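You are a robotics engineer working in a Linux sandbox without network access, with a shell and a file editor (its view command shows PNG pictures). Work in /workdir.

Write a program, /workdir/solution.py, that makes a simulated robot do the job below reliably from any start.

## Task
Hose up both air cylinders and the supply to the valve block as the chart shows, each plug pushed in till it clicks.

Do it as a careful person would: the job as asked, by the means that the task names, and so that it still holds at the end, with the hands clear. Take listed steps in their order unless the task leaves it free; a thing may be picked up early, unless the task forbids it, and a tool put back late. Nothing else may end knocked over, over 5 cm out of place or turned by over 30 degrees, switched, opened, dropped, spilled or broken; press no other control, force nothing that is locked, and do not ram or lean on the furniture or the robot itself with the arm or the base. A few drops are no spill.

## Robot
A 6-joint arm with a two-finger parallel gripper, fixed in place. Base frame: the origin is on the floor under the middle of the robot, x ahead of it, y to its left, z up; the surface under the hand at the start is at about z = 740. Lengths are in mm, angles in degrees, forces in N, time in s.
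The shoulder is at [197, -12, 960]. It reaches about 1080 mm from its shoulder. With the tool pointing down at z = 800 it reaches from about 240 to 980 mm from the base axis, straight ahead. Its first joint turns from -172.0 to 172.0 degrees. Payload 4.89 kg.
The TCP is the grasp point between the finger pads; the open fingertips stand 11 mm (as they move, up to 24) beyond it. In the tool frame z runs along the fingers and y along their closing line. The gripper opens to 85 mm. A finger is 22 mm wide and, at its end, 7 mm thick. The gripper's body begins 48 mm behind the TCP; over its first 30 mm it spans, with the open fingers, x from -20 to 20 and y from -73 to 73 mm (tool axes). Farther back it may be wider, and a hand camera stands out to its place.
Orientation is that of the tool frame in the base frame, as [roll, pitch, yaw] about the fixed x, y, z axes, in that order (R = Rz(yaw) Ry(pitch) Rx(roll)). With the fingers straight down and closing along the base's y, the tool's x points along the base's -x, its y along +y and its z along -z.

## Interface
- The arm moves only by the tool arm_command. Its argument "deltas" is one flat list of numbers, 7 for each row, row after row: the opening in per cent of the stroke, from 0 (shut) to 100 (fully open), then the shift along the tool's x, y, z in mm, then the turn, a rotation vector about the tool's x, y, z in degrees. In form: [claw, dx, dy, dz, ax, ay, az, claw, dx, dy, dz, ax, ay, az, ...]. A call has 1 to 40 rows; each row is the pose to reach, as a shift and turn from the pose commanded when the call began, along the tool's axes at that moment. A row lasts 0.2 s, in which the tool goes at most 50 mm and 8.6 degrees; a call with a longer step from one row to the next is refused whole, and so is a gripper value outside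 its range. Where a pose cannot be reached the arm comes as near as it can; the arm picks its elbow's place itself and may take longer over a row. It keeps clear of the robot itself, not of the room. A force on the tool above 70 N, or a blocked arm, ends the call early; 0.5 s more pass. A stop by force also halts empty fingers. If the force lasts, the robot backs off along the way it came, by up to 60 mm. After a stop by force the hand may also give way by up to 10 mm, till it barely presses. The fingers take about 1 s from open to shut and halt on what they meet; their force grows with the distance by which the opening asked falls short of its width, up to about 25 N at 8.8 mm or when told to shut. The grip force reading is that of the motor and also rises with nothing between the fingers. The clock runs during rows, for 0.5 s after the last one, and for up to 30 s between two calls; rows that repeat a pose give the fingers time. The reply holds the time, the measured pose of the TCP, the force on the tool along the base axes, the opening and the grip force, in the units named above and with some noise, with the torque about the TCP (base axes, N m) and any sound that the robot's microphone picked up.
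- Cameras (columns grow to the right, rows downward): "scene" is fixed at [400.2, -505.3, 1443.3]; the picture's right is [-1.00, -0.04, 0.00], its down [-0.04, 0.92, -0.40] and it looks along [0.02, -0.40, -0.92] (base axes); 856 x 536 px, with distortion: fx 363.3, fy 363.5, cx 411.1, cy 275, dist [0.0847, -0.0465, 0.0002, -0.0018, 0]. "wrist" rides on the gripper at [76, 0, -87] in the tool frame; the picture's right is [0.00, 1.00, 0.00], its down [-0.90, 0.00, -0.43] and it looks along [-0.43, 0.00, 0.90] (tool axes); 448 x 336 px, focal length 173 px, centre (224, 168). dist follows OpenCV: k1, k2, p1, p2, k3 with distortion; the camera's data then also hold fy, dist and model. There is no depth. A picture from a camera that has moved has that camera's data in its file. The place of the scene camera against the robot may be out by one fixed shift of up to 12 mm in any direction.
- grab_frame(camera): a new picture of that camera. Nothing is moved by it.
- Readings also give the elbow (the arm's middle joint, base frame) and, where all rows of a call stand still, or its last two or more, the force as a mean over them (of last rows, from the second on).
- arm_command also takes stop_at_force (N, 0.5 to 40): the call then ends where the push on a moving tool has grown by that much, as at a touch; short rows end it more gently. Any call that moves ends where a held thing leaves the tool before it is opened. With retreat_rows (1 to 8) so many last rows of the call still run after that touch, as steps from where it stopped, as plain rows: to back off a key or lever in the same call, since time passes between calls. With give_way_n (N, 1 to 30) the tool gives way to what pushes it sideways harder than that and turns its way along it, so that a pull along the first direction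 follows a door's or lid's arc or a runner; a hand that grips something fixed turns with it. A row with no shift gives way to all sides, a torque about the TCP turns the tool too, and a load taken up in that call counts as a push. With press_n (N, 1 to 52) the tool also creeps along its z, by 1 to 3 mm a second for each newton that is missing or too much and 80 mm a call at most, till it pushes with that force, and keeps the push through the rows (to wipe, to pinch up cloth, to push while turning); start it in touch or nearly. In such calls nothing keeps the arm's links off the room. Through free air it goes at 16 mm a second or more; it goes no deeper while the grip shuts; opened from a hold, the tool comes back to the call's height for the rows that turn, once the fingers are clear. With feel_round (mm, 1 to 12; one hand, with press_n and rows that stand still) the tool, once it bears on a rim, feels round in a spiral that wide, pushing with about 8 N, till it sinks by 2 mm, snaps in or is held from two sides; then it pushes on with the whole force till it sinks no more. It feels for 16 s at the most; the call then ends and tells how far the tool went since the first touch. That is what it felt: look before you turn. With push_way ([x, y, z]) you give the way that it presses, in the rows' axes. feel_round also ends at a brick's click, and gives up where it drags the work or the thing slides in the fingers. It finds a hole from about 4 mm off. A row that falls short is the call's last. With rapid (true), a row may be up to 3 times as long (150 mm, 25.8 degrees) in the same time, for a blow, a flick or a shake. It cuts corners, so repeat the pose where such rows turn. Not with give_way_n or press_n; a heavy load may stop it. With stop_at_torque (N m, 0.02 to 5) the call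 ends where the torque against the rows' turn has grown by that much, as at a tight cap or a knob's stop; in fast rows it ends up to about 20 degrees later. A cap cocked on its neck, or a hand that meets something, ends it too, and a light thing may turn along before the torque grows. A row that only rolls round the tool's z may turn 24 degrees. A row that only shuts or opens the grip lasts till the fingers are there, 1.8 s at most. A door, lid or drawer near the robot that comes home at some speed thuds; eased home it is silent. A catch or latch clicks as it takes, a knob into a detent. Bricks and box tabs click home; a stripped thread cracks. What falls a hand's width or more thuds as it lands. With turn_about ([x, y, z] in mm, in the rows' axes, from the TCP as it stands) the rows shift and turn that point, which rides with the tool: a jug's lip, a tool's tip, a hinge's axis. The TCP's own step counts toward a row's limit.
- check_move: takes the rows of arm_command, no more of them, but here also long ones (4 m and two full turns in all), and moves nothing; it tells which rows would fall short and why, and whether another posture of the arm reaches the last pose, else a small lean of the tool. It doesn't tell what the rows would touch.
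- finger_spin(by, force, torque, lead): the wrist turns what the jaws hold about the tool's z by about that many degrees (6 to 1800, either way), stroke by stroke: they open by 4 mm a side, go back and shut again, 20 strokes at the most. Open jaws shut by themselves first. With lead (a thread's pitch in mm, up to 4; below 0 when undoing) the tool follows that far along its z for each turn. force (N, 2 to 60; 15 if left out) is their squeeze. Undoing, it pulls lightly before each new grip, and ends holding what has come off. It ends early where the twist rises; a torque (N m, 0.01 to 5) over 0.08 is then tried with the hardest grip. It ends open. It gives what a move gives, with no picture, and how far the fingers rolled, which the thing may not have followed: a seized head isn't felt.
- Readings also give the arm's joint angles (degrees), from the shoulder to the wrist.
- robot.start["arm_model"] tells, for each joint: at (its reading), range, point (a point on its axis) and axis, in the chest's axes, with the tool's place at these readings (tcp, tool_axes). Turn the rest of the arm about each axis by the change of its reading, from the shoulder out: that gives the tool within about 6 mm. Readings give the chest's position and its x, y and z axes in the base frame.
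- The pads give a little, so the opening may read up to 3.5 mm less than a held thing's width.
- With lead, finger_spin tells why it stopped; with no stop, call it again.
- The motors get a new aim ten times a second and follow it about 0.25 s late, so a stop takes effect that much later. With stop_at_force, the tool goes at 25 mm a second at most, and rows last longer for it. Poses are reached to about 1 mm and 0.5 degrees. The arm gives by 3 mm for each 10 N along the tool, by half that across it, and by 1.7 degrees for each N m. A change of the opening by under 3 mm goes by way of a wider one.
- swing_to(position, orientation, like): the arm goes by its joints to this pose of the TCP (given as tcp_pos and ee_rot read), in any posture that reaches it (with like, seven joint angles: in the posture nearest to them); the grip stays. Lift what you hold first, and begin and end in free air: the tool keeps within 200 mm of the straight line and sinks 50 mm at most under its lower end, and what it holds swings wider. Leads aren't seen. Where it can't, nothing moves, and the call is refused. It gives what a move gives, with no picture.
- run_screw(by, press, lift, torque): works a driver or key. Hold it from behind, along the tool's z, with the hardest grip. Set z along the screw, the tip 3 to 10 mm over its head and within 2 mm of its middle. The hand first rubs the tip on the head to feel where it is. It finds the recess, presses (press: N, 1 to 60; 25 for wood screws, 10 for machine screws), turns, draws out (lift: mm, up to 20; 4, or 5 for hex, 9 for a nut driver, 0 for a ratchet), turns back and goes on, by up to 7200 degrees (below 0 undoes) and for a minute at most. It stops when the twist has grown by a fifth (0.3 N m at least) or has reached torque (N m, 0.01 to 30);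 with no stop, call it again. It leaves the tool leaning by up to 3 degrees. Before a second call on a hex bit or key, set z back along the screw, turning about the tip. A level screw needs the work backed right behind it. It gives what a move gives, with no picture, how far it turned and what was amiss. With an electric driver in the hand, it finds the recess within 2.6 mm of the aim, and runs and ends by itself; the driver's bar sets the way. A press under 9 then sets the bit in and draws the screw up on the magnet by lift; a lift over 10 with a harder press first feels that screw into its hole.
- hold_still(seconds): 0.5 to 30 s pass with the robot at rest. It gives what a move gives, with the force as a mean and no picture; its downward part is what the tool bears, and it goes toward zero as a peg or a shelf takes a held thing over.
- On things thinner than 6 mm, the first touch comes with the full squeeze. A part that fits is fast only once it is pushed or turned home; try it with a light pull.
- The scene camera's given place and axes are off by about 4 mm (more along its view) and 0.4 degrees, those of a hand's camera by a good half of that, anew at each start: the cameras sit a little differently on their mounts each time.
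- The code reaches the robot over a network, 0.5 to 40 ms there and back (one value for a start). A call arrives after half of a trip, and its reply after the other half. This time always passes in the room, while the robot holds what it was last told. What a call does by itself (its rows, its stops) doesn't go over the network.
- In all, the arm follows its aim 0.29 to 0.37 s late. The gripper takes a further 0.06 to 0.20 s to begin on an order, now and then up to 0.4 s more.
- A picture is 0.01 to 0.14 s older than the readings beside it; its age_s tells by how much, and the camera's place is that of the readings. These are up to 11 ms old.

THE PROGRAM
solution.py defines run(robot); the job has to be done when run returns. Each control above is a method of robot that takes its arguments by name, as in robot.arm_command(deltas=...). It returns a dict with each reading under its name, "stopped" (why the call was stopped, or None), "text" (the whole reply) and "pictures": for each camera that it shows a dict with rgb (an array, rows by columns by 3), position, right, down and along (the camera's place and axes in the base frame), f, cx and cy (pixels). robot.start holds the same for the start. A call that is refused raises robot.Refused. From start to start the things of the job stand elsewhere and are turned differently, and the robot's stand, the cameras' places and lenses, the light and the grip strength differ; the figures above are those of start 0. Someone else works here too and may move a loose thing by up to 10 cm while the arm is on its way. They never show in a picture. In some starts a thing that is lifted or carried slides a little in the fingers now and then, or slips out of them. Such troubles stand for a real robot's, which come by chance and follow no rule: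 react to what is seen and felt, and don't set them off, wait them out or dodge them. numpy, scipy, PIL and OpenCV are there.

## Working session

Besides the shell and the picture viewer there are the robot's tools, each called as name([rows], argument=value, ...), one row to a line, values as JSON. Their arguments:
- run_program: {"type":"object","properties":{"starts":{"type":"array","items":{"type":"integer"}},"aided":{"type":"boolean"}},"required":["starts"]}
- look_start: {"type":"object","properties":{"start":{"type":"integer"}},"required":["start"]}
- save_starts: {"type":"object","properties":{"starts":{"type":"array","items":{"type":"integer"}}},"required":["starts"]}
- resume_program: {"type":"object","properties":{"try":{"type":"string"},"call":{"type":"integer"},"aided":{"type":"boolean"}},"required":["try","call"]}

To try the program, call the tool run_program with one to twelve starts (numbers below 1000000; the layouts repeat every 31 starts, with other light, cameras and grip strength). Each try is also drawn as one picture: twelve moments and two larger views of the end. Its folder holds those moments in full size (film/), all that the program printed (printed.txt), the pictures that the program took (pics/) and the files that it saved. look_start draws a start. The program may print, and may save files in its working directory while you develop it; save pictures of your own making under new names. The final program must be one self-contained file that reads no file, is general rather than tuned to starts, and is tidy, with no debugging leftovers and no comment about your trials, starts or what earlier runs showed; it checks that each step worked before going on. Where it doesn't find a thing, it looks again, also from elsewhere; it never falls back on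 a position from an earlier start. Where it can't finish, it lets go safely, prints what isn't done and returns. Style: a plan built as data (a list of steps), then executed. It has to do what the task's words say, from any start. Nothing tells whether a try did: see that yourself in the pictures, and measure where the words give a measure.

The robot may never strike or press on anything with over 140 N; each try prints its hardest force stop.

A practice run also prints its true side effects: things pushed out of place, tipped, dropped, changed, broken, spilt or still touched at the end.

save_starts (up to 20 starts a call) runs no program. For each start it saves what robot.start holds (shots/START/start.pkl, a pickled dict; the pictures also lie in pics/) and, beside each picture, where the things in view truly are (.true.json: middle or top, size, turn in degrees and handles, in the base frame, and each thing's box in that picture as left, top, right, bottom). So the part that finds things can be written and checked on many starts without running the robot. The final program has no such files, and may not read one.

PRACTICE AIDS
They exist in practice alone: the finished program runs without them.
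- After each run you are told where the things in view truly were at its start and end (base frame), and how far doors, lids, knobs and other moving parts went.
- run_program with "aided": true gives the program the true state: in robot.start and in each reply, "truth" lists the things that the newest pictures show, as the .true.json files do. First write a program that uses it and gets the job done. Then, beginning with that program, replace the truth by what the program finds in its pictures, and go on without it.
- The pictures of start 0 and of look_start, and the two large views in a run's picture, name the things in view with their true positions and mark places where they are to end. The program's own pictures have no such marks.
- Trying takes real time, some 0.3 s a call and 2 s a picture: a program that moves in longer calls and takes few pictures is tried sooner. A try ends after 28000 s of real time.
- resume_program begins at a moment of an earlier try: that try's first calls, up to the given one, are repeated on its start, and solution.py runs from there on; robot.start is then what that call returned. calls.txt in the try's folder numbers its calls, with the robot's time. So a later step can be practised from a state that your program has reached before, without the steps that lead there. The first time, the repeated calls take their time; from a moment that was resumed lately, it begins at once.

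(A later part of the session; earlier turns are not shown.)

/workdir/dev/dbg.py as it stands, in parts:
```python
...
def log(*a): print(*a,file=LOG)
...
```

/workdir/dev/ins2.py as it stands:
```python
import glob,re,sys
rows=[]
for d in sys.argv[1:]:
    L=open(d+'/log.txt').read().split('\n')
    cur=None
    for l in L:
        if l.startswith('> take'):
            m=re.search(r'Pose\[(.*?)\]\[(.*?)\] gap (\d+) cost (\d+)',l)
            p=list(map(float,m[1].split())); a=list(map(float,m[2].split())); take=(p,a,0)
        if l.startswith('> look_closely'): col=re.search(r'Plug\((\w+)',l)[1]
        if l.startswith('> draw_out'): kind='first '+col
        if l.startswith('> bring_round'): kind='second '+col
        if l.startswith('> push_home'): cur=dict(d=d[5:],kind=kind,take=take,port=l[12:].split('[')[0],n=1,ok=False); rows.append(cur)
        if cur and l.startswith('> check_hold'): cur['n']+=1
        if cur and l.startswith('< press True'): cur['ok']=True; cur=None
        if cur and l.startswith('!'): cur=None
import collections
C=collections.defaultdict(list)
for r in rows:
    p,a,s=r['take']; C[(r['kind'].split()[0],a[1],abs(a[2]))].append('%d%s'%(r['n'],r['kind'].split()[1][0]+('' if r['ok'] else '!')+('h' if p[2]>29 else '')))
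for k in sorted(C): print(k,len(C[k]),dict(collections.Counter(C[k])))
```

run_program(starts=[157,160,163,164,167,168,169,170,171,172,173,174])

```text
start 157: the program ran to its end; ended at 1011 s after 581 calls; force stops 0; side effects: none; picture: runs/020_start157/film.png
truly, at the start (base frame, mm): red air hose middle [536.0, -359.0, 743.0]; red hose plug middle [851.0, -369.0, 747.0], turned 5.0 degrees; red hose plug middle [221.0, -349.0, 747.0], turned -1.0 degrees; yellow air hose middle [669.0, -463.0, 744.0]; yellow hose plug middle [898.0, -476.0, 747.0], turned 3.0 degrees; yellow hose plug middle [439.0, -450.0, 747.0], turned 0.0 degrees; yellow air hose middle [466.0, -386.0, 745.0]; yellow hose plug middle [693.0, -351.0, 748.0], turned -169.0 degrees; yellow hose plug middle [238.0, -413.0, 747.0], turned 9.0 degrees; blue air hose middle [530.0, -517.0, 744.0]; blue hose plug middle [690.0, -504.0, 747.0], turned 4.0 degrees; blue hose plug middle [371.0, -529.0, 747.0], turned 4.0 degrees; blue air hose middle [206.0, -500.0, 744.0]; blue hose plug middle [365.0, -481.0, 747.0], turned 6.0 degrees; blue hose plug middle [47.0, -519.0, 747.0], turned 6.0 degrees; hose chart middle [461.0, -844.0, 873.0], turned 167.0 degrees
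truly, at the end (base frame, mm): red air hose middle [632.0, -428.0, 761.0]; red hose plug middle [810.0, -567.0, 787.0], turned -3.0 degrees; red hose plug middle [450.0, -567.0, 787.0], turned 1.0 degrees; yellow air hose middle [586.0, -455.0, 765.0]; yellow hose plug middle [688.0, -567.0, 787.0], turned -29.0 degrees; yellow hose plug middle [484.0, -567.0, 787.0], turned 177.0 degrees; yellow air hose middle [314.0, -454.0, 765.0]; yellow hose plug middle [416.0, -566.0, 787.0], turned -177.0 degrees; yellow hose plug middle [212.0, -568.0, 787.0], turned 169.0 degrees; blue air hose middle [555.0, -479.0, 779.0]; blue hose plug middle [592.0, -568.0, 787.0], turned -167.0 degrees; blue hose plug middle [518.0, -568.0, 787.0], turned 180.0 degrees; blue air hose middle [347.0, -480.0, 780.0]; blue hose plug middle [308.0, -568.0, 787.0], turned -30.0 degrees; blue hose plug middle [382.0, -567.0, 787.0], turned -4.0 degrees
All five hoses are plugged in at both ends.
wall 1375 cpu 131 pics 183 ['y:something is in the fing', 'y:it slipped out of the fi', 'r:it slipped out of the fi']

start 160: the program ran to its end; ended at 1082 s after 642 calls; force stops 0; side effects: none; picture: runs/020_start160/film.png
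truly, at the start (base frame, mm): red air hose middle [500.0, -319.0, 743.0]; red hose plug middle [815.0, -319.0, 747.0], turned 2.0 degrees; red hose plug middle [185.0, -319.0, 747.0], turned 2.0 degrees; yellow air hose middle [572.0, -366.0, 744.0]; yellow hose plug middle [802.0, -376.0, 747.0], turned 4.0 degrees; yellow hose plug middle [342.0, -355.0, 747.0], turned 0.0 degrees; yellow air hose middle [491.0, -501.0, 744.0]; yellow hose plug middle [717.0, -461.0, 747.0], turned 16.0 degrees; yellow hose plug middle [265.0, -542.0, 747.0], turned 14.0 degrees; blue air hose middle [657.0, -530.0, 744.0]; blue hose plug middle [817.0, -532.0, 747.0], turned 0.0 degrees; blue hose plug middle [497.0, -527.0, 747.0], turned 1.0 degrees; blue air hose middle [310.0, -421.0, 744.0]; blue hose plug middle [463.0, -469.0, 747.0], turned -16.0 degrees; blue hose plug middle [158.0, -373.0, 747.0], turned -15.0 degrees
truly, at the end (base frame, mm): red air hose middle [632.0, -428.0, 761.0]; red hose plug middle [810.0, -568.0, 787.0], turned -2.0 degrees; red hose plug middle [450.0, -568.0, 787.0], turned 38.0 degrees; yellow air hose middle [315.0, -455.0, 764.0]; yellow hose plug middle [416.0, -568.0, 787.0], turned -147.0 degrees; yellow hose plug middle [212.0, -568.0, 787.0], turned 92.0 degrees; yellow air hose middle [586.0, -455.0, 765.0]; yellow hose plug middle [688.0, -568.0, 787.0], turned -132.0 degrees; yellow hose plug middle [484.0, -567.0, 787.0], turned 127.0 degrees; blue air hose middle [557.0, -480.0, 779.0]; blue hose plug middle [592.0, -568.0, 787.0], turned 39.0 degrees; blue hose plug middle [518.0, -568.0, 787.0], turned 7.0 degrees; blue air hose middle [345.0, -480.0, 779.0]; blue hose plug middle [382.0, -568.0, 787.0], turned -7.0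 degrees; blue hose plug middle [308.0, -568.0, 787.0], turned 1.0 degrees
All five hoses are plugged in at both ends.
wall 1470 cpu 129 pics 190 ['b:something is in the fing', 'y:it slipped out of the fi', 'r:something is in the fing']

start 163: the program ran to its end; ended at 1217 s after 710 calls; force stops 0; side effects: none; picture: runs/020_start163/film.png
truly, at the start (base frame, mm): red air hose middle [399.0, -319.0, 743.0]; red hose plug middle [714.0, -304.0, 747.0], turned 5.0 degrees; red hose plug middle [84.0, -334.0, 747.0], turned 5.0 degrees; yellow air hose middle [559.0, -438.0, 744.0]; yellow hose plug middle [783.0, -388.0, 747.0], turned 13.0 degrees; yellow hose plug middle [334.0, -488.0, 747.0], turned 14.0 degrees; yellow air hose middle [373.0, -397.0, 744.0]; yellow hose plug middle [603.0, -388.0, 747.0], turned 4.0 degrees; yellow hose plug middle [143.0, -406.0, 747.0], turned 4.0 degrees; blue air hose middle [760.0, -449.0, 744.0]; blue hose plug middle [920.0, -453.0, 747.0], turned 0.0 degrees; blue hose plug middle [600.0, -444.0, 747.0], turned 2.0 degrees; blue air hose middle [271.0, -464.0, 744.0]; blue hose plug middle [431.0, -457.0, 747.0], turned -22.0 degrees; blue hose plug middle [111.0, -471.0, 747.0], turned 3.0 degrees
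truly, at the end (base frame, mm): red air hose middle [682.0, -378.0, 760.0]; red hose plug middle [860.0, -518.0, 787.0], turned -7.0 degrees; red hose plug middle [500.0, -517.0, 787.0], turned 44.0 degrees; yellow air hose middle [636.0, -405.0, 764.0]; yellow hose plug middle [738.0, -517.0, 787.0], turned -4.0 degrees; yellow hose plug middle [534.0, -518.0, 786.0], turned 86.0 degrees; yellow air hose middle [364.0, -404.0, 766.0]; yellow hose plug middle [466.0, -517.0, 787.0], turned -179.0 degrees; yellow hose plug middle [262.0, -518.0, 787.0], turned 168.0 degrees; blue air hose middle [607.0, -430.0, 779.0]; blue hose plug middle [642.0, -518.0, 787.0], turned -177.0 degrees; blue hose plug middle [568.0, -518.0, 787.0], turned 24.0 degrees; blue air hose middle [395.0, -429.0, 779.0]; blue hose plug middle [358.0, -517.0, 787.0], turned -1.0 degrees; blue hose plug middle [432.0, -518.0, 787.0], turned 168.0 degrees
All five hoses are plugged in at both ends.
wall 1661 cpu 157 pics 215 ['b:something is in the fing', 'y:something is in the fing', 'y:it slipped out of the fi', 'y:no plug of that hose is ', 'shift', 'y:the hose is caught', 'shift']

start 164: the program ran to its end; ended at 1117 s after 661 calls; force stops 0; side effects: none; picture: runs/020_start164/film.png
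truly, at the start (base frame, mm): red air hose middle [545.0, -310.0, 743.0]; red hose plug middle [859.0, -311.0, 747.0], turned 3.0 degrees; red hose plug middle [230.0, -319.0, 747.0], turned 8.0 degrees; yellow air hose middle [547.0, -351.0, 746.0]; yellow hose plug middle [773.0, -393.0, 748.0], turned -102.0 degrees; yellow hose plug middle [319.0, -323.0, 747.0], turned 89.0 degrees; yellow air hose middle [407.0, -339.0, 745.0]; yellow hose plug middle [627.0, -280.0, 748.0], turned -70.0 degrees; yellow hose plug middle [178.0, -356.0, 747.0], turned 92.0 degrees; blue air hose middle [681.0, -433.0, 744.0]; blue hose plug middle [836.0, -393.0, 747.0], turned 22.0 degrees; blue hose plug middle [525.0, -470.0, 747.0], turned 16.0 degrees; blue air hose middle [175.0, -511.0, 744.0]; blue hose plug middle [328.0, -465.0, 747.0], turned 16.0 degrees; blue hose plug middle [21.0, -558.0, 747.0], turned 17.0 degrees
truly, at the end (base frame, mm): red air hose middle [632.0, -378.0, 761.0]; red hose plug middle [810.0, -518.0, 787.0], turned -5.0 degrees; red hose plug middle [450.0, -518.0, 787.0], turned 154.0 degrees; yellow air hose middle [586.0, -404.0, 768.0]; yellow hose plug middle [688.0, -517.0, 787.0], turned 180.0 degrees; yellow hose plug middle [484.0, -518.0, 787.0], turned 180.0 degrees; yellow air hose middle [315.0, -404.0, 768.0]; yellow hose plug middle [416.0, -518.0, 787.0], turned 179.0 degrees; yellow hose plug middle [212.0, -518.0, 787.0], turned 179.0 degrees; blue air hose middle [555.0, -429.0, 780.0]; blue hose plug middle [592.0, -518.0, 787.0], turned -141.0 degrees; blue hose plug middle [518.0, -517.0, 787.0], turned -133.0 degrees; blue air hose middle [347.0, -430.0, 780.0]; blue hose plug middle [308.0, -518.0, 787.0],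 turned -167.0 degrees; blue hose plug middle [382.0, -517.0, 787.0], turned -49.0 degrees
All five hoses are plugged in at both ends.
wall 1552 cpu 156 pics 194 ['shift', 'shift', 'shift', 'shift', 'shift']

start 167: the program ran to its end; ended at 1016 s after 569 calls; force stops 0; side effects: none; picture: runs/020_start167/film.png
truly, at the start (base frame, mm): red air hose middle [470.0, -323.0, 743.0]; red hose plug middle [785.0, -312.0, 747.0], turned 4.0 degrees; red hose plug middle [155.0, -335.0, 747.0], turned 4.0 degrees; yellow air hose middle [592.0, -377.0, 744.0]; yellow hose plug middle [821.0, -397.0, 747.0], turned -1.0 degrees; yellow hose plug middle [362.0, -357.0, 747.0], turned -3.0 degrees; yellow air hose middle [437.0, -409.0, 744.0]; yellow hose plug middle [666.0, -407.0, 747.0], turned 10.0 degrees; yellow hose plug middle [211.0, -372.0, 747.0], turned -13.0 degrees; blue air hose middle [636.0, -512.0, 744.0]; blue hose plug middle [793.0, -480.0, 747.0], turned 11.0 degrees; blue hose plug middle [479.0, -544.0, 747.0], turned 11.0 degrees; blue air hose middle [251.0, -456.0, 744.0]; blue hose plug middle [406.0, -493.0, 747.0], turned -8.0 degrees; blue hose plug middle [97.0, -411.0, 747.0], turned -15.0 degrees
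truly, at the end (base frame, mm): red air hose middle [623.0, -428.0, 761.0]; red hose plug middle [810.0, -567.0, 787.0], turned -2.0 degrees; red hose plug middle [450.0, -568.0, 787.0], turned 11.0 degrees; yellow air hose middle [314.0, -455.0, 766.0]; yellow hose plug middle [416.0, -568.0, 787.0], turned -174.0 degrees; yellow hose plug middle [212.0, -568.0, 787.0], turned 54.0 degrees; yellow air hose middle [586.0, -455.0, 766.0]; yellow hose plug middle [688.0, -568.0, 787.0], turned -147.0 degrees; yellow hose plug middle [484.0, -567.0, 787.0], turned 173.0 degrees; blue air hose middle [557.0, -480.0, 780.0]; blue hose plug middle [518.0, -568.0, 787.0], turned -95.0 degrees; blue hose plug middle [592.0, -568.0, 787.0], turned -7.0 degrees; blue air hose middle [347.0, -480.0, 780.0]; blue hose plug middle [308.0, -568.0, 787.0], turned -30.0 degrees; blue hose plug middle [382.0, -568.0, 787.0], turned -29.0 degrees
All five hoses are plugged in at both ends.
wall 1328 cpu 123 pics 177 ['y:something is in the fing', 'r:no plug of that hose is ', 'shift']

start 168: the program ran to its end; ended at 921 s after 517 calls; force stops 0; side effects: none; picture: runs/020_start168/film.png
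truly, at the start (base frame, mm): red air hose middle [534.0, -479.0, 743.0]; red hose plug middle [838.0, -400.0, 747.0], turned 19.0 degrees; red hose plug middle [228.0, -556.0, 747.0], turned 19.0 degrees; yellow air hose middle [556.0, -429.0, 746.0]; yellow hose plug middle [766.0, -506.0, 748.0], turned 144.0 degrees; yellow hose plug middle [329.0, -416.0, 747.0], turned 4.0 degrees; yellow air hose middle [336.0, -437.0, 745.0]; yellow hose plug middle [566.0, -434.0, 747.0], turned 94.0 degrees; yellow hose plug middle [106.0, -431.0, 747.0], turned -93.0 degrees; blue air hose middle [622.0, -567.0, 744.0]; blue hose plug middle [781.0, -553.0, 747.0], turned 5.0 degrees; blue hose plug middle [462.0, -580.0, 747.0], turned 4.0 degrees; blue air hose middle [253.0, -486.0, 744.0]; blue hose plug middle [410.0, -458.0, 747.0], turned 7.0 degrees; blue hose plug middle [99.0, -529.0, 747.0], turned 25.0 degrees
truly, at the end (base frame, mm): red air hose middle [582.0, -478.0, 760.0]; red hose plug middle [760.0, -618.0, 787.0], turned -5.0 degrees; red hose plug middle [400.0, -617.0, 787.0], turned 113.0 degrees; yellow air hose middle [536.0, -505.0, 766.0]; yellow hose plug middle [638.0, -617.0, 787.0], turned 6.0 degrees; yellow hose plug middle [434.0, -618.0, 787.0], turned 171.0 degrees; yellow air hose middle [265.0, -506.0, 767.0]; yellow hose plug middle [366.0, -618.0, 787.0], turned -1.0 degrees; yellow hose plug middle [162.0, -618.0, 787.0], turned 0.0 degrees; blue air hose middle [507.0, -529.0, 780.0]; blue hose plug middle [542.0, -618.0, 787.0], turned 14.0 degrees; blue hose plug middle [468.0, -617.0, 787.0], turned 5.0 degrees; blue air hose middle [297.0, -529.0, 780.0]; blue hose plug middle [332.0, -618.0, 787.0], turned 5.0 degrees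; blue hose plug middle [258.0, -617.0, 787.0], turned 4.0 degrees
All five hoses are plugged in at both ends.
wall 1267 cpu 115 pics 157 ['shift']

start 169: the program ran to its end; ended at 1089 s after 615 calls; force stops 0; side effects: none; picture: runs/020_start169/film.png
truly, at the start (base frame, mm): red air hose middle [631.0, -305.0, 743.0]; red hose plug middle [946.0, -298.0, 747.0], turned 3.0 degrees; red hose plug middle [316.0, -312.0, 747.0], turned 3.0 degrees; yellow air hose middle [606.0, -426.0, 746.0]; yellow hose plug middle [834.0, -400.0, 747.0], turned 1.0 degrees; yellow hose plug middle [380.0, -467.0, 747.0], turned 8.0 degrees; yellow air hose middle [569.0, -423.0, 744.0]; yellow hose plug middle [792.0, -479.0, 747.0], turned -3.0 degrees; yellow hose plug middle [346.0, -369.0, 747.0], turned -6.0 degrees; blue air hose middle [778.0, -464.0, 747.0]; blue hose plug middle [936.0, -475.0, 747.0], turned -18.0 degrees; blue hose plug middle [621.0, -485.0, 748.0], turned -165.0 degrees; blue air hose middle [327.0, -494.0, 744.0]; blue hose plug middle [487.0, -494.0, 747.0], turned -1.0 degrees; blue hose plug middle [167.0, -493.0, 747.0], turned 0.0 degrees
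truly, at the end (base frame, mm): red air hose middle [732.0, -379.0, 761.0]; red hose plug middle [550.0, -518.0, 787.0], turned -169.0 degrees; red hose plug middle [910.0, -518.0, 787.0], turned 180.0 degrees; yellow air hose middle [686.0, -405.0, 766.0]; yellow hose plug middle [788.0, -517.0, 787.0], turned -8.0 degrees; yellow hose plug middle [584.0, -518.0, 787.0], turned -178.0 degrees; yellow air hose middle [414.0, -405.0, 765.0]; yellow hose plug middle [312.0, -518.0, 787.0], turned -5.0 degrees; yellow hose plug middle [516.0, -518.0, 787.0], turned 142.0 degrees; blue air hose middle [445.0, -429.0, 779.0]; blue hose plug middle [482.0, -516.0, 787.0], turned -119.0 degrees; blue hose plug middle [408.0, -518.0, 787.0], turned 177.0 degrees; blue air hose middle [658.0, -429.0, 779.0]; blue hose plug middle [692.0, -518.0, 787.0], turned 179.0 degrees; blue hose plug middle [618.0, -517.0, 787.0], turned 175.0 degrees
All five hoses are plugged in at both ends.
wall 1469 cpu 124 pics 175 ['b:something is in the fing', 'press_again']

start 170: the program ran to its end; ended at 1069 s after 608 calls; force stops 0; side effects: none; picture: runs/020_start170/film.png
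truly, at the start (base frame, mm): red air hose middle [700.0, -287.0, 743.0]; red hose plug middle [1014.0, -268.0, 747.0], turned 6.0 degrees; red hose plug middle [385.0, -306.0, 747.0], turned 5.0 degrees; yellow air hose middle [575.0, -458.0, 745.0]; yellow hose plug middle [805.0, -462.0, 747.0], turned 5.0 degrees; yellow hose plug middle [350.0, -420.0, 748.0], turned 164.0 degrees; yellow air hose middle [603.0, -356.0, 744.0]; yellow hose plug middle [833.0, -367.0, 747.0], turned 3.0 degrees; yellow hose plug middle [374.0, -344.0, 747.0], turned 0.0 degrees; blue air hose middle [860.0, -473.0, 744.0]; blue hose plug middle [1018.0, -446.0, 747.0], turned 5.0 degrees; blue hose plug middle [702.0, -500.0, 747.0], turned 12.0 degrees; blue air hose middle [323.0, -464.0, 744.0]; blue hose plug middle [468.0, -397.0, 747.0], turned 25.0 degrees; blue hose plug middle [171.0, -513.0, 747.0], turned 11.0 degrees
truly, at the end (base frame, mm): red air hose middle [782.0, -379.0, 761.0]; red hose plug middle [600.0, -518.0, 787.0], turned -175.0 degrees; red hose plug middle [960.0, -518.0, 787.0], turned 180.0 degrees; yellow air hose middle [464.0, -405.0, 765.0]; yellow hose plug middle [362.0, -517.0, 787.0], turned -10.0 degrees; yellow hose plug middle [566.0, -518.0, 787.0], turned 103.0 degrees; yellow air hose middle [736.0, -405.0, 767.0]; yellow hose plug middle [838.0, -518.0, 787.0], turned -2.0 degrees; yellow hose plug middle [634.0, -518.0, 787.0], turned -173.0 degrees; blue air hose middle [707.0, -430.0, 779.0]; blue hose plug middle [742.0, -518.0, 787.0], turned -111.0 degrees; blue hose plug middle [668.0, -518.0, 787.0], turned 58.0 degrees; blue air hose middle [496.0, -429.0, 780.0]; blue hose plug middle [532.0, -517.0, 787.0], turned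 180.0 degrees; blue hose plug middle [458.0, -518.0, 787.0], turned 168.0 degrees
All five hoses are plugged in at both ends.
wall 1438 cpu 144 pics 195 ['shift', 'b:something is in the fing', 'b:something is in the fing', 'b:something is in the fing']

start 171: the program ran to its end; ended at 1031 s after 573 calls; force stops 0; side effects: none; picture: runs/020_start171/film.png
truly, at the start (base frame, mm): red air hose middle [479.0, -445.0, 745.0]; red hose plug middle [788.0, -502.0, 747.0], turned -8.0 degrees; red hose plug middle [170.0, -392.0, 747.0], turned 9.0 degrees; yellow air hose middle [502.0, -464.0, 744.0]; yellow hose plug middle [727.0, -418.0, 747.0], turned 4.0 degrees; yellow hose plug middle [276.0, -506.0, 747.0], turned 3.0 degrees; yellow air hose middle [314.0, -543.0, 744.0]; yellow hose plug middle [539.0, -589.0, 747.0], turned -7.0 degrees; yellow hose plug middle [88.0, -497.0, 747.0], turned -9.0 degrees; blue air hose middle [501.0, -601.0, 744.0]; blue hose plug middle [661.0, -603.0, 747.0], turned -1.0 degrees; blue hose plug middle [341.0, -600.0, 747.0], turned 0.0 degrees; blue air hose middle [267.0, -456.0, 744.0]; blue hose plug middle [427.0, -458.0, 747.0], turned -1.0 degrees; blue hose plug middle [107.0, -455.0, 747.0], turned 0.0 degrees
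truly, at the end (base frame, mm): red air hose middle [582.0, -479.0, 761.0]; red hose plug middle [400.0, -618.0, 787.0], turned -139.0 degrees; red hose plug middle [760.0, -618.0, 787.0], turned 177.0 degrees; yellow air hose middle [536.0, -505.0, 766.0]; yellow hose plug middle [638.0, -618.0, 787.0], turned -69.0 degrees; yellow hose plug middle [434.0, -618.0, 787.0], turned -178.0 degrees; yellow air hose middle [263.0, -505.0, 766.0]; yellow hose plug middle [366.0, -617.0, 787.0], turned 162.0 degrees; yellow hose plug middle [162.0, -618.0, 787.0], turned 149.0 degrees; blue air hose middle [507.0, -530.0, 779.0]; blue hose plug middle [468.0, -618.0, 787.0], turned -128.0 degrees; blue hose plug middle [542.0, -617.0, 787.0], turned 29.0 degrees; blue air hose middle [297.0, -530.0, 780.0]; blue hose plug middle [332.0, -617.0, 787.0], turned 29.0 degrees; blue hose plug middle [258.0, -618.0, 787.0], turned 115.0 degrees
All five hoses are plugged in at both ends.
wall 1411 cpu 123 pics 174 ['shift', 'y:no plug of that hose is ', 'shift', 'y:the hose is caught']

start 172: the program ran to its end; ended at 941 s after 520 calls; force stops 0; side effects: none; picture: runs/020_start172/film.png
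truly, at the start (base frame, mm): red air hose middle [305.0, -296.0, 743.0]; red hose plug middle [618.0, -260.0, 747.0], turned 9.0 degrees; red hose plug middle [-8.0, -332.0, 747.0], turned 8.0 degrees; yellow air hose middle [591.0, -357.0, 744.0]; yellow hose plug middle [821.0, -367.0, 747.0], turned 4.0 degrees; yellow hose plug middle [361.0, -346.0, 747.0], turned 0.0 degrees; yellow air hose middle [398.0, -408.0, 745.0]; yellow hose plug middle [616.0, -480.0, 748.0], turned 157.0 degrees; yellow hose plug middle [176.0, -350.0, 747.0], turned -17.0 degrees; blue air hose middle [664.0, -463.0, 744.0]; blue hose plug middle [824.0, -469.0, 747.0], turned -2.0 degrees; blue hose plug middle [504.0, -463.0, 747.0], turned -10.0 degrees; blue air hose middle [230.0, -459.0, 744.0]; blue hose plug middle [389.0, -478.0, 747.0], turned -7.0 degrees; blue hose plug middle [71.0, -440.0, 747.0], turned -7.0 degrees
truly, at the end (base frame, mm): red air hose middle [581.0, -378.0, 761.0]; red hose plug middle [760.0, -518.0, 787.0], turned -53.0 degrees; red hose plug middle [400.0, -518.0, 787.0], turned 146.0 degrees; yellow air hose middle [264.0, -405.0, 765.0]; yellow hose plug middle [162.0, -518.0, 787.0], turned -73.0 degrees; yellow hose plug middle [366.0, -518.0, 787.0], turned 15.0 degrees; yellow air hose middle [535.0, -405.0, 766.0]; yellow hose plug middle [434.0, -518.0, 787.0], turned -12.0 degrees; yellow hose plug middle [638.0, -518.0, 787.0], turned 4.0 degrees; blue air hose middle [297.0, -430.0, 780.0]; blue hose plug middle [258.0, -518.0, 787.0], turned 61.0 degrees; blue hose plug middle [332.0, -518.0, 787.0], turned -5.0 degrees; blue air hose middle [507.0, -430.0, 780.0]; blue hose plug middle [542.0, -518.0, 787.0], turned 158.0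 degrees; blue hose plug middle [468.0, -518.0, 787.0], turned 142.0 degrees
All five hoses are plugged in at both ends.
wall 1253 cpu 108 pics 156 ['shift']

start 173: the program ran to its end; ended at 1039 s after 578 calls; force stops 0; side effects: none; picture: runs/020_start173/film.png
truly, at the start (base frame, mm): red air hose middle [362.0, -356.0, 743.0]; red hose plug middle [673.0, -389.0, 747.0], turned 9.0 degrees; red hose plug middle [50.0, -329.0, 747.0], turned 5.0 degrees; yellow air hose middle [510.0, -327.0, 746.0]; yellow hose plug middle [735.0, -351.0, 747.0], turned -108.0 degrees; yellow hose plug middle [289.0, -372.0, 748.0], turned 116.0 degrees; yellow air hose middle [398.0, -429.0, 744.0]; yellow hose plug middle [621.0, -486.0, 747.0], turned -8.0 degrees; yellow hose plug middle [176.0, -371.0, 747.0], turned -13.0 degrees; blue air hose middle [677.0, -429.0, 744.0]; blue hose plug middle [836.0, -415.0, 747.0], turned 7.0 degrees; blue hose plug middle [517.0, -436.0, 747.0], turned -1.0 degrees; blue air hose middle [286.0, -373.0, 750.0]; blue hose plug middle [441.0, -395.0, 748.0], turned -90.0 degrees; blue hose plug middle [150.0, -296.0, 748.0], turned 53.0 degrees
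truly, at the end (base frame, mm): red air hose middle [631.0, -378.0, 761.0]; red hose plug middle [450.0, -518.0, 787.0], turned -59.0 degrees; red hose plug middle [810.0, -518.0, 787.0], turned 19.0 degrees; yellow air hose middle [584.0, -405.0, 764.0]; yellow hose plug middle [688.0, -517.0, 787.0], turned -179.0 degrees; yellow hose plug middle [484.0, -518.0, 787.0], turned 180.0 degrees; yellow air hose middle [314.0, -405.0, 765.0]; yellow hose plug middle [416.0, -518.0, 787.0], turned -147.0 degrees; yellow hose plug middle [212.0, -518.0, 787.0], turned 21.0 degrees; blue air hose middle [348.0, -430.0, 780.0]; blue hose plug middle [308.0, -518.0, 787.0], turned -29.0 degrees; blue hose plug middle [382.0, -517.0, 787.0], turned -178.0 degrees; blue air hose middle [553.0, -429.0, 780.0]; blue hose plug middle [592.0, -518.0, 787.0], turned 180.0 degrees; blue hose plug middle [518.0, -518.0, 786.0], turned 180.0 degrees
All five hoses are plugged in at both ends.
wall 1467 cpu 128 pics 174 ['y:no plug of that hose is ', 'shift', 'shift']

start 174: the program ran to its end; ended at 1197 s after 660 calls; force stops 0; side effects: none; picture: runs/020_start174/film.png
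truly, at the start (base frame, mm): red air hose middle [680.0, -422.0, 743.0]; red hose plug middle [990.0, -371.0, 747.0], turned 7.0 degrees; red hose plug middle [374.0, -491.0, 747.0], turned 27.0 degrees; yellow air hose middle [663.0, -375.0, 744.0]; yellow hose plug middle [892.0, -356.0, 747.0], turned 3.0 degrees; yellow hose plug middle [438.0, -419.0, 747.0], turned 16.0 degrees; yellow air hose middle [444.0, -366.0, 746.0]; yellow hose plug middle [668.0, -409.0, 748.0], turned 163.0 degrees; yellow hose plug middle [217.0, -375.0, 747.0], turned 18.0 degrees; blue air hose middle [711.0, -447.0, 747.0]; blue hose plug middle [862.0, -501.0, 747.0], turned -27.0 degrees; blue hose plug middle [556.0, -410.0, 748.0], turned 171.0 degrees; blue air hose middle [432.0, -440.0, 747.0]; blue hose plug middle [586.0, -484.0, 748.0], turned 160.0 degrees; blue hose plug middle [275.0, -414.0, 747.0], turned -2.0 degrees
truly, at the end (base frame, mm): red air hose middle [732.0, -379.0, 760.0]; red hose plug middle [910.0, -518.0, 787.0], turned -5.0 degrees; red hose plug middle [550.0, -518.0, 787.0], turned 21.0 degrees; yellow air hose middle [686.0, -405.0, 766.0]; yellow hose plug middle [788.0, -517.0, 787.0], turned -34.0 degrees; yellow hose plug middle [584.0, -518.0, 787.0], turned 176.0 degrees; yellow air hose middle [414.0, -405.0, 765.0]; yellow hose plug middle [516.0, -518.0, 787.0], turned -174.0 degrees; yellow hose plug middle [312.0, -517.0, 787.0], turned 168.0 degrees; blue air hose middle [447.0, -429.0, 778.0]; blue hose plug middle [482.0, -517.0, 787.0], turned -175.0 degrees; blue hose plug middle [408.0, -518.0, 787.0], turned 173.0 degrees; blue air hose middle [657.0, -429.0, 781.0]; blue hose plug middle [692.0, -518.0, 787.0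], turned -61.0 degrees; blue hose plug middle [618.0, -517.0, 787.0], turned -2.0 degrees
All five hoses are plugged in at both ends.
wall 1658 cpu 129 pics 190 ['y:the plug did not go in', 'r:it slipped out of the fi', 'press_again', 'r:the plug did not latch', 'press_again']
```

```bash
cd /workdir
cp -r src src_020; for d in runs/020_*; do echo == $d; grep -B4 "^! take" $d/log.txt | grep -v '^--' | grep -v '^!' | grep -E '^> take|stop_at' | cut -c1-200; done
```

```text
== runs/020_start157
> take Grip(Pose[ 95.4 185.3  24.7][179.3   0.    0. ] gap 27 cost 27 shove 14) 15.0 [call 266]
    #269 t479 Pose[ 94.5 181.9  34.8][179.5   0.   -0.6] F [0.6 0.6 0.8] gap 26.8 stopped in row 12: the force on the tool changed by as much as was asked; the commanded pose now lies on the row's lin
== runs/020_start160
    #135 t220 Pose[-242.6  217.7   34.4][-27.6  10.    0.2] F [ 0.   0.3 -0.1] gap 27.0 stopped in row 11: the force on the tool changed by as much as was asked; the commanded pose now lies on the row
    #577 t982 Pose[-150.8  207.4   34.5][ 4.9 -0.3 -0.2] F [-0.2 -0.8  0.2] gap 22.7 stopped in row 13: the force on the tool changed by as much as was asked; the commanded pose now lies on the row's 
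== runs/020_start163
    #44 t66 Pose[110.2  55.6  37.4][-1.6 -0.3 -0. ] F [1.1 0.7 3.1] gap 27.6 stopped in row 14: the force on the tool changed by as much as was asked; the commanded pose now lies on the row's line, as
    #329 t571 Pose[ 96.6 181.   34.1][182.    0.1   0.2] F [0.4 0.6 0.2] gap 27.4 stopped in row 14: the force on the tool changed by as much as was asked; the commanded pose now lies on the row's lin
== runs/020_start164
== runs/020_start167
    #363 t663 Pose[-89.2 216.4  33.8][-2.8  0.   0. ] F [ 0.6 -0.3  0.1] gap 22.8 stopped in row 11: the force on the tool changed by as much as was asked; the commanded pose now lies on the row's lin
== runs/020_start168
== runs/020_start169
> take Grip(Pose[369.3  63.3  27. ][170.2  20.    0. ] gap 27 cost 58 shove 8) 15.0 [call 143]
    #145 t250 Pose[368.8  67.9  36.4][169.9  20.3   0. ] F [ 0.1 -1.   0.6] gap 27.0 stopped in row 11: the force on the tool changed by as much as was asked; the commanded pose now lies on the row's 
== runs/020_start170
> take Grip(Pose[157.8 127.7  24.7][1.4 0.  0. ] gap 23 cost 20 shove 8) 15.0 [call 74]
    #76 t130 Pose[157.7 129.9  34.6][ 1.2  0.1 -0.2] F [-0.1 -0.3  0.5] gap 23.4 stopped in row 11: the force on the tool changed by as much as was asked; the commanded pose now lies on the row's line
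> take Grip(Pose[251.6 215.3  24.7][207.   0.   0.] gap 27 cost 39 shove 14) 15.0 [call 146]
    #149 t260 Pose[252.7 211.7  35.5][207.3  -0.1  -0.2] F [0.1 0.1 0.7] gap 27.5 stopped in row 12: the force on the tool changed by as much as was asked; the commanded pose now lies on the row's lin
> take Grip(Pose[ 44.6 206.3  24.7][200.6   0.    0. ] gap 20 cost 50 shove 14) 15.0 [call 265]
    #268 t467 Pose[ 45.1 206.   36.1][200.5  -0.1  -0.2] F [ 0.6 -0.2  0.1] gap 20.2 stopped in row 11: the force on the tool changed by as much as was asked; the commanded pose now lies on the row's 
== runs/020_start171
== runs/020_start172
== runs/020_start173
== runs/020_start174
```

```bash
cd /workdir && for d in runs/020_*; do echo -n "$d "; grep -A1 '^< survey' $d/log.txt | tail -1 | sed 's/.*} //'; done; for s in 157 169; do echo; grep -A1 '^< survey' runs/020_start$s/log.txt | grep '}' | sed 's/.*} //'; done; grep -A22 '^> press_again' runs/020_start169/log.txt | cut -c1-150
```

```text
runs/020_start157 10 9.2 9.8 9.5 9.5 10.2 10.2 11.1 10.5 9.9 11.0
runs/020_start160 10 9.1 8.8 9.2 9.2 9.9 9.4 9.9 10.1 9.2 9.4
runs/020_start163 10 8.4 8.5 8.1 9.4 9.5 10.2 10.0 9.1 9.2 9.4
runs/020_start164 10 9.5 8.9 9.1 8.8 10.0 10.4 9.5 10.2 9.4 9.9
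runs/020_start167 10 8.8 8.9 8.5 8.8 9.6 9.2 9.1 9.4 9.2 10.2
runs/020_start168 10 9.5 8.5 8.6 9.4 9.1 9.9 9.1 9.5 9.8 9.2
runs/020_start169 11 9.5 9.0 10.0 8.6 9.8 11.0 9.9 9.2 9.6 10.0
runs/020_start170 10 8.8 9.0 9.4 8.6 9.1 9.8 9.2 10.4 9.9 9.6
runs/020_start171 10 9.0 10.1 9.1 8.8 9.1 9.4 10.4 9.4 9.0 9.5
runs/020_start172 10 8.9 9.1 9.0 9.1 9.4 9.0 9.8 10.0 9.6 9.6
runs/020_start173 10 9.5 8.8 9.2 8.6 9.6 9.6 9.9 9.9 9.6 9.5
runs/020_start174 10 9.8 9.2 10.9 9.4 9.8 10.5 10.0 11.2 9.9 10.2

10 
10 9.8
11 9.5 9.5
10 9.9 9.5 9.5
11 9.2 9.6 9.8 9.2
10 9.4 9.6 9.8 9.6 10.6
10 9.2 9.6 9.5 9.4 10.6
10 10.0 9.6 9.6 9.2 11.0 10.5
10 9.4 9.6 9.8 9.4 11.1 10.6
10 9.4 9.9 9.8 9.5 10.1 11.0 10.5
10 9.8 9.8 9.4 9.5 10.4 10.0 10.9 10.5
11 9.8 9.8 9.8 9.2 10.4 10.0 11.0 10.2 10.8
10 9.4 9.5 9.5 9.5 10.5 9.9 11.1 10.6 10.8
10 9.2 9.8 9.5 9.5 10.2 10.2 11.1 10.5 9.9 11.0

10 
11 9.4
10 9.4 9.5
11 9.8 9.2
10 9.6 9.5 14.8
10 9.2 9.2 10.1
10 9.6 9.1 10.2 8.8
10 9.9 9.2 10.5 8.8 10.9
11 9.2 9.0 10.1 8.8 9.6 10.9
10 9.9 9.0 10.5 8.8 9.6 11.0 9.6
10 9.5 9.0 10.1 8.6 9.9 11.1 9.8 9.6
11 9.9 9.0 10.6 8.6 9.8 10.9 9.8 9.4 10.0
11 9.5 9.0 10.0 8.6 9.8 11.0 9.9 9.2 9.6 10.0
> press_again Plug(blue [-68.   14.8  47. ] y90 r0.0 s1.00) [call 217]
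    #218 t390 Pose[-66.1  25.  145.4][89.8  0.2 -0.1] F [ 0.2 -0.1 -1.1] gap 26.7   
> take Grip(Pose[-68.   26.8  63.5][90.  0.  0.] gap 26 cost 0 shove 0) 15.0 [call 218]
    #219 t392 Pose[-68.   26.8  81.2][90.2 -0.2  0.1] F [ 0.1 -0.9  1. ] gap 26.7   
    #220 t393 Pose[-69.1  25.8  64.2][90.2 -0.2  0.1] F [-0.1 -0.5 -0.5] gap 26.7   {'stop_at_force': 6}
    #221 t394 Pose[-68.   28.1  63.4][89.6  0.3  0.1] F [ 0.5  0.5 -0.1] gap 26.7   
    #222 t396 Pose[-68.   28.2  63.4][89.7  0.3  0.1] F [-0.1  0.1 -0.1] gap 14.9   
< take Pose[-68.   28.1  63.4][89.6  0.3  0.1] 
> press Pose[-68.   23.   63.5][90.  0.  0.] [call 222]
    #223 t397 Pose[-67.7  27.3  63.6][89.6 -0.2  0.3] F [-2.7  9.5  0.5] gap 14.9   
    #224 t398 Pose[-67.7  23.6  63.7][89.6 -0.2  0.3] F [-2.5 11.5  2.8] gap 14.9  ['heard: snap'] 
    #225 t400 Pose[-67.7  23.7  63.6][89.5  0.3  0.2] F [-2.1 -4.6  0. ] gap 14.9   
    #226 t401 Pose[-67.6  23.7  63.6][89.5  0.4  0.2] F [-2.5 -7.9  0.1] gap 14.9   
    #227 t402 Pose[-67.5  23.7  63.8][89.4  0.2  0.4] F [-6.3  4.5  1.4] gap 14.9   
< press True 
> let_go [call 227]
    #228 t404 Pose[-67.5  23.7  63.8][89.3  0.2  0.4] F [-0.3  0.2 -0. ] gap 26.2   
    #229 t405 Pose[-66.6  22.8 124.6][89.8  0.2 -0.1] F [ 0.5 -0.8  0.5] gap 26.2   
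> survey [call 229]
< survey None pics 70-78
    [] {'b': 11.3, 'y': 10.3, 'r': 11.4} 10 9.2 9.2 10.1
> plug_in the blue hose from valve A2 to cylinder A2 [call 247]
= pick_second_end Pick(Plug(blue [-233.1  262.2    8. ] y323 r3.4 s0.98) cylinder A2 Grip(Pose[-223.5  255.    25. ][-37.2   0.    0. ] gap 27 cost 0 
```

```bash
cd /workdir && grep -B32 '^> press_again' runs/020_start169/log.txt | cut -c1-150; echo; grep -n -B12 -A3 "slipped" runs/020_start174/log.txt | cut -c1-230 | head -40;  grep -A18 '^> press_again' runs/020_start174/log.txt | cut -c1-150
```

```text
    #179 t323 Pose[-242.6  232.1  366.6][180.   19.8   0.2] F [ 0.4  1.2 -0.4] gap 14.8   
    #180 t330 Pose[-17.5 229.6  90.3][179.8  19.8   0.3] F [-0.5 -0.2 -0.2] gap 14.8   
    #181 t335 Pose[-69.1  80.3  88.4][90.  19.5 -0.2] F [0.3 0.8 0.4] gap 14.8   
> check_hold [call 181]
< check_hold None pics 60-60
    hold [-8.3  0.  23.1]
> push_home valve A2 0 [call 182]
    #183 t339 Pose[-69.   60.6  69.5][90.1 20.  -0.2] F [ 0.3 -0.5  0.6] gap 14.8   
    #184 t340 Pose[-67.6  45.8  65.2][90.1 19.9  0.4] F [-0.6 -0.   0.1] gap 14.8   
    #185 t341 Pose[-67.6  45.9  65.1][89.6 19.9 -0.1] F [-0.6 -0.1 -0.3] gap 14.8   
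    #186 t342 Pose[-67.8  45.7  65.9][90.1 19.9 -0.1] F [ 0.5  0.5 -0.5] gap 14.8   
    #187 t343 Pose[-67.6  46.5  65.8][90.1 19.9 -0.1] F [0.1 0.  0.2] gap 14.8   
    #188 t345 Pose[-67.7  37.1  66. ][89.9 19.6  0.1] F [-3.1  5.9  0.4] gap 14.8   
> press Pose[-68.   26.6  65.9][90.  19.9  0. ] [call 188]
    #189 t347 Pose[-67.6  33.4  65.9][89.8 19.5  0.3] F [-2.9  7.8  1. ] gap 14.8   
    #190 t348 Pose[-67.6  31.8  65.3][89.9 19.   0.3] F [-2.9 15.   1.4] gap 14.8   
    #191 t350 Pose[-67.8  27.8  66.2][89.9 19.   0.3] F [-1.8 15.6  2.9] gap 14.8   
    #192 t351 Pose[-67.8  23.9  66.8][89.9 19.   0.3] F [-1.9 15.7  2.6] gap 14.8   
    #193 t352 Pose[-67.9  20.4  67.8][90.  18.9  0.3] F [-2.2 17.8  4.9] gap 14.8   
    #194 t354 Pose[-68.   20.8  68.2][90.  19.6  0.1] F [-0.8  4.9  1.8] gap 14.8   
    #195 t355 Pose[-68.2  21.2  68.3][89.9 20.2  0.1] F [-0.5 -3.8  2.3] gap 14.8   
    #196 t356 Pose[-68.2  21.6  68.7][89.9 20.4  0.1] F [-0.1 -7.1  2.4] gap 14.8   
    #197 t358 Pose[-67.9  21.4  68.6][89.8 19.7  0.3] F [-3.4  6.8  4.7] gap 14.8   
< press True 
< plug_in None pics 57-60
> let_go [call 197]
    #198 t359 Pose[-67.9  21.4  68.6][89.8 19.6  0.3] F [0.  0.  0.5] gap 26.5   
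    #199 t360 Pose[-68.   39.1 122. ][89.9 19.8  0.2] F [0.9 0.5 0.2] gap 26.5   
> survey [call 199]
< survey None pics 61-69
    [] {'b': 11.5, 'y': 10.9, 'r': 11.2} 10 9.6 9.5 14.8
> plug_in the blue hose from valve A2 to cylinder A2 [call 217]
> press_again Plug(blue [-68.   14.8  47. ] y90 r0.0 s1.00) [call 217]

467-    #525 t999 Pose[357.2  35.5  69.1][ 89.9  28.1 -10.1] F [-2.1 12.4  0.1] gap 14.3   
468-    #526 t1001 Pose[356.9  35.7  69. ][ 90.1  28.7 -10.3] F [2.2 1.4 0.9] gap 14.3   
469-    #527 t1004 Pose[355.8  45.4  66.3][ 89.8  28.  -10.3] F [-0.7 -2.1  0.5] gap 14.3   
470-> check_hold [call 527]
471-< check_hold None pics 150-150
472-    hold [-2.8  0.  22.9]
473-    #529 t1005 Pose[357.2  43.7  65.2][90.  21.8 -9.8] F [-0.5  2.4 -0.3] gap 14.3   
474-    #530 t1006 Pose[356.4  41.7  65.3][90.1 21.8 -9.9] F [0.3 0.8 0.6] gap 14.3   
475-    #531 t1007 Pose[356.5  41.7  65.3][90.  21.8 -9.9] F [ 0.7 -0.9  0.3] gap 14.3   
476-    #532 t1009 Pose[358.2  35.4  65.8][89.9 21.2 -9.8] F [-1.8 13.7  0.6] gap 14.3   
477-    #533 t1011 Pose[357.5  35.7  66.9][ 90.   22.2 -10. ] F [1.8 2.2 1.9] gap 13.7   
478-    #534 t1014 Pose[355.4  42.3  66.9][89.7 22.2 -9.9] F [-0.2  0.2  3.2] gap 0.0   
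479:! push_home it slipped out of the fingers pics 148-150
480:! plug_in it slipped out of the fingers pics 144-150
481-> let_go [call 534]
482-    #535 t1016 Pose[355.8  42.6  64.9][90.  21.9 -9.8] F [-0.   0.3  0.9] gap 19.9   
483-    #536 t1017 Pose[345.   67.6 124.3][89.9 21.9 -9.8] F [ 0.2 -0.2  0.7] gap 19.9   
> press_again Plug(red [360.   20.1  47. ] y90 r0.0 s1.00) [call 554]
    #555 t1042 Pose[314.6  31.4 131.3][ 89.7  -0.2 -27.7] F [ 0.3  0.1 -0.5] gap 26.4   
> take Grip(Pose[352.3  32.1  61.6][ 90.   0. -28.] gap 26 cost 0 shove 0) 15.0 [call 555]
    #556 t1043 Pose[344.   32.   78.6][ 89.9   0.2 -28.1] F [-0.5  0.3  0.2] gap 26.4   
    #557 t1044 Pose[343.7  31.8  76.8][ 90.1  -0.2 -28. ] F [ 0.6 -0.1 -0.5] gap 26.4   
    #558 t1046 Pose[352.7  32.4  61.7][ 90.1  -0.1 -28.1] F [ 0.2  0.4 -0.1] gap 26.4   {'stop_at_force': 6}
    #559 t1047 Pose[352.7  32.5  61.6][ 90.1  -0.1 -28. ] F [-0.2  0.7  0. ] gap 15.1   
< take Pose[352.7  32.4  61.7][ 90.1  -0.1 -28.1] 
> press Pose[352.3  23.   61.6][ 90.   0. -28.] [call 559]
    #560 t1049 Pose[352.9  30.5  62. ][ 90.   -0.3 -28. ] F [-3.1  6.6  1.6] gap 15.1   
    #561 t1050 Pose[353.4  29.6  61.6][ 90.   -0.8 -27.9] F [-4.1 13.6  1.5] gap 15.1   
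< press False 
! press_again the plug did not latch pics 160-159
! plug_in the plug did not latch pics 160-159
> let_go [call 561]
    #562 t1052 Pose[353.3  29.6  61.7][ 90.2  -0.9 -28. ] F [0.  0.1 0.3] gap 26.5   
    #563 t1054 Pose[319.2  24.1 124.3][ 90.2   0.2 -28.2] F [-0.1 -0.3  0.3] gap 26.5   
> survey [call 563]
< survey None pics 160-168
--
> press_again Plug(red [360.   16.6  47. ] y90 r0.0 s1.00) [call 581]
    #582 t1080 Pose[313.7  28.  131.6][ 90.2   0.1 -27.8] F [-0.3 -0.4  0.3] gap 26.0   
> take Grip(Pose[352.3  28.6  61.6][ 90.   0. -28.] gap 26 cost 0 shove 0) 15.0 [call 582]
    #583 t1081 Pose[344.6  29.1  78.2][ 90.2   0.1 -27.9] F [-0.7  0.  -0.5] gap 26.0   
    #584 t1082 Pose[344.2  29.2  76.3][ 90.2   0.1 -28. ] F [-0.4  0.3  0.3] gap 26.0   
    #585 t1084 Pose[352.2  28.   61.1][ 90.2   0.1 -27.9] F [-0.2  0.4 -1. ] gap 26.0   {'stop_at_force': 6}
    #586 t1085 Pose[352.7  27.9  61.6][ 90.2  -0.2 -28.3] F [1.5 0.3 0.4] gap 14.9   
< take Pose[352.2  28.   61.1][ 90.2   0.1 -27.9] 
> press Pose[352.3  23.   61.6][ 90.   0. -28.] [call 586]
    #587 t1087 Pose[352.6  27.2  61.6][ 90.   -0.6 -28.2] F [0.4 6.4 1.3] gap 14.9   
    #588 t1088 Pose[352.8  25.2  62. ][ 90.1  -0.8 -28.3] F [-1.3 13.   2.4] gap 14.9   
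    #589 t1090 Pose[352.6  21.4  62.3][ 90.1  -0.9 -28.2] F [-0.9 13.2  2.3] gap 14.9  ['heard: snap'] 
    #590 t1091 Pose[352.6  21.6  62. ][ 90.2  -0.5 -28.4] F [3.6 1.3 0.8] gap 14.9   
    #591 t1092 Pose[352.4  21.7  61.9][ 90.3  -0.1 -28.5] F [ 6.5 -4.3  0.8] gap 14.9   
    #592 t1094 Pose[352.3  21.8  61.9][ 90.5   0.1 -28.5] F [ 8.2 -7.   0.9] gap 14.9   
    #593 t1095 Pose[352.4  21.7  62.1][ 90.1  -0.3 -28.3] F [0.7 5.7 2.8] gap 14.9   
< press True 
> let_go [call 593]
    #594 t1097 Pose[352.4  21.7  62.1][ 90.2  -0.5 -28.3] F [0.3 0.2 0.2] gap 26.2   
```

```bash
cd /workdir && cat > dev/snap.py <<'E'
import sys,re
n=0
for d in sys.argv[1:]:
    heard=False
    for l in open(d+'/log.txt'):
        if l.startswith(('> push_home','> press_again')): heard=False; cur=l.strip()[:50]
        if 'heard' in l:
            w=re.search(r"heard: [^']*",l).group(0)
            if 'snap' in w: heard=True
            if w!='heard: snap': print(d,w,l[:70])
        if l.startswith('< press True'):
            n+=1
            if not heard: print(d,'no snap',cur)
print(n)
E
python3 dev/snap.py runs/012_* runs/020_*; python3 dev/ins2.py runs/020_* | tail -30
```

```text
runs/012_start125 no snap > push_home valve A1 0 [call 151]
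runs/020_start169 no snap > push_home valve A2 0 [call 182]
200
('first', 0.0, 0.0) 49 {'1b': 15, '1y': 20, '1r': 7, '8b': 1, '2r': 3, '2b': 2, '4y': 1}
('first', 0.0, 6.0) 2 {'1b': 2}
('first', 10.0, 0.0) 5 {'1y': 3, '4b': 1, '1b': 1}
('first', 20.0, 0.0) 2 {'1b': 2}
('first', 28.0, 0.0) 2 {'1r': 1, '4r!': 1}
('second', 0.0, 0.0) 59 {'1b': 21, '1y': 22, '1r': 12, '2b': 1, '3yh': 1, '3b': 1, '9y!': 1}
('second', 20.0, 0.0) 1 {'1b': 1}
('second', 28.0, 6.0) 1 {'1y': 1}
```

```bash
cd /workdir && for s in 157 160 163 171; do echo == $s; grep -B3 -E "^! (draw_out_and_lay|bring_round|shift|push_home)" runs/020_start$s/log.txt | cut -c1-210; done
```

```text
== 157
< take Pose[  1.8 126.3  25. ][-3.7 -0.1  0.1] 
> draw_out_and_lay Pick(Plug(yellow [-10.8 127.5   8.1] y-3 r0.5 s0.98) valve B1 Grip(Pose[  1.4 126.5  24.7][-3.5  0.   0. ] gap 39 cost 0 shove 0) lane 160) Pose[34.  23.5 64.5][90.  -0.1  0. ] [call 340]
    #341 t594 Pose[  1.5 126.7  97.7][-3.2 -0.1  0.2] F [ 0.3  0.3 -0.1] gap 0.0 stopped in row 17: the held thing left the tool; the commanded pose is now the measured one ['stopped in row 17: the held thing l
! draw_out_and_lay it slipped out of the fingers pics 111-110
--
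< take Pose[-145.6  223.3   24.8][0.7 0.4 0.1] 
> bring_round Plug(red [360.   10.8  47. ] y90 r0.0 s1.00) Pose[ 0.  23.3 64.3][90.   0.4  0. ] [call 514]
    #515 t911 Pose[-125.4  218.3  101.1][0.7 0.3 0.1] F [-0.6  0.1 -0.4] gap 0.2 stopped in row 19: the held thing left the tool; the commanded pose is now the measured one ['stopped in row 19: the held thing l
! bring_round it slipped out of the fingers pics 162-161
== 160
< take Pose[255.3 114.3  24.8][191.2   0.3   0.1] 
> draw_out_and_lay Pick(Plug(yellow [266.8 117.6   7.7] y190 r0.3 s0.99) cylinder B1 Grip(Pose[255.5 115.3  24.7][190.8   0.    0. ] gap 39 cost 0 shove 0) lane 210) Pose[238.   23.4  64.3][90.   0.3  0. ] [cal
    #400 t667 Pose[255.4 115.4  53.3][191.2   0.3   0.1] F [ 0.8 -0.2  0.2] gap 0.0 stopped in row 9: the held thing left the tool; the commanded pose is now the measured one ['stopped in row 9: the held thing 
! draw_out_and_lay it slipped out of the fingers pics 118-117
== 163
< take Pose[270.2 137.3  23.8][192.7   0.4  -0.1] 
> draw_out_and_lay Pick(Plug(yellow [282.9 138.8   7.5] y192 r-0.5 s0.98) cylinder B1 Grip(Pose[271.  136.7  24.7][193.   0.   0.] gap 39 cost 0 shove 0) lane 230) Pose[238.   23.6  63.3][90.   0.4  0. ] [call 
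    #404 t685 Pose[271.7 137.   57.9][192.7   0.4  -0.1] F [-0.2  0.3  0.4] gap 0.1 stopped in row 9: the held thing left the tool; the commanded pose is now the measured one ['stopped in row 9: the held thing 
! draw_out_and_lay it slipped out of the fingers pics 127-126
--
    #507 t870 Pose[-30.4 252.7  27.4][162.3   0.1  -0.1] F [ 4.1  0.7 18.9] gap 30.6   
    #508 t872 Pose[-30.4 254.5  28. ][162.2  -0.3  -0.3] F [ 3.7  7.4 20.8] gap 5.1   
    #509 t875 Pose[-19.  251.4  27.5][180.1  -0.1   0.5] F [-0.5 -0.3  1.5] gap 5.1 stopped in row 15: the force on the tool changed by as much as was asked; the commanded pose now lies on the row's line, as fa
! shift the hose is caught pics 158-157
== 171
    #317 t577 Pose[ 39.8 251.9  25.2][17.   0.3  0. ] F [-4.7 -1.7  4.2] gap 31.0   {'stop_at_force': 12}
    #318 t579 Pose[ 40.2 252.6  29.2][16.9  0.5  0.1] F [-3.9  0.2  9.4] gap 5.2   
    #319 t583 Pose[ 18.5 251.1  29.6][ 0.2 -0.2  0.2] F [0.1 0.2 2.1] gap 5.2 stopped in row 18: the force on the tool changed by as much as was asked; the commanded pose now lies on the row's line, as far alon
! shift the hose is caught pics 101-100
```

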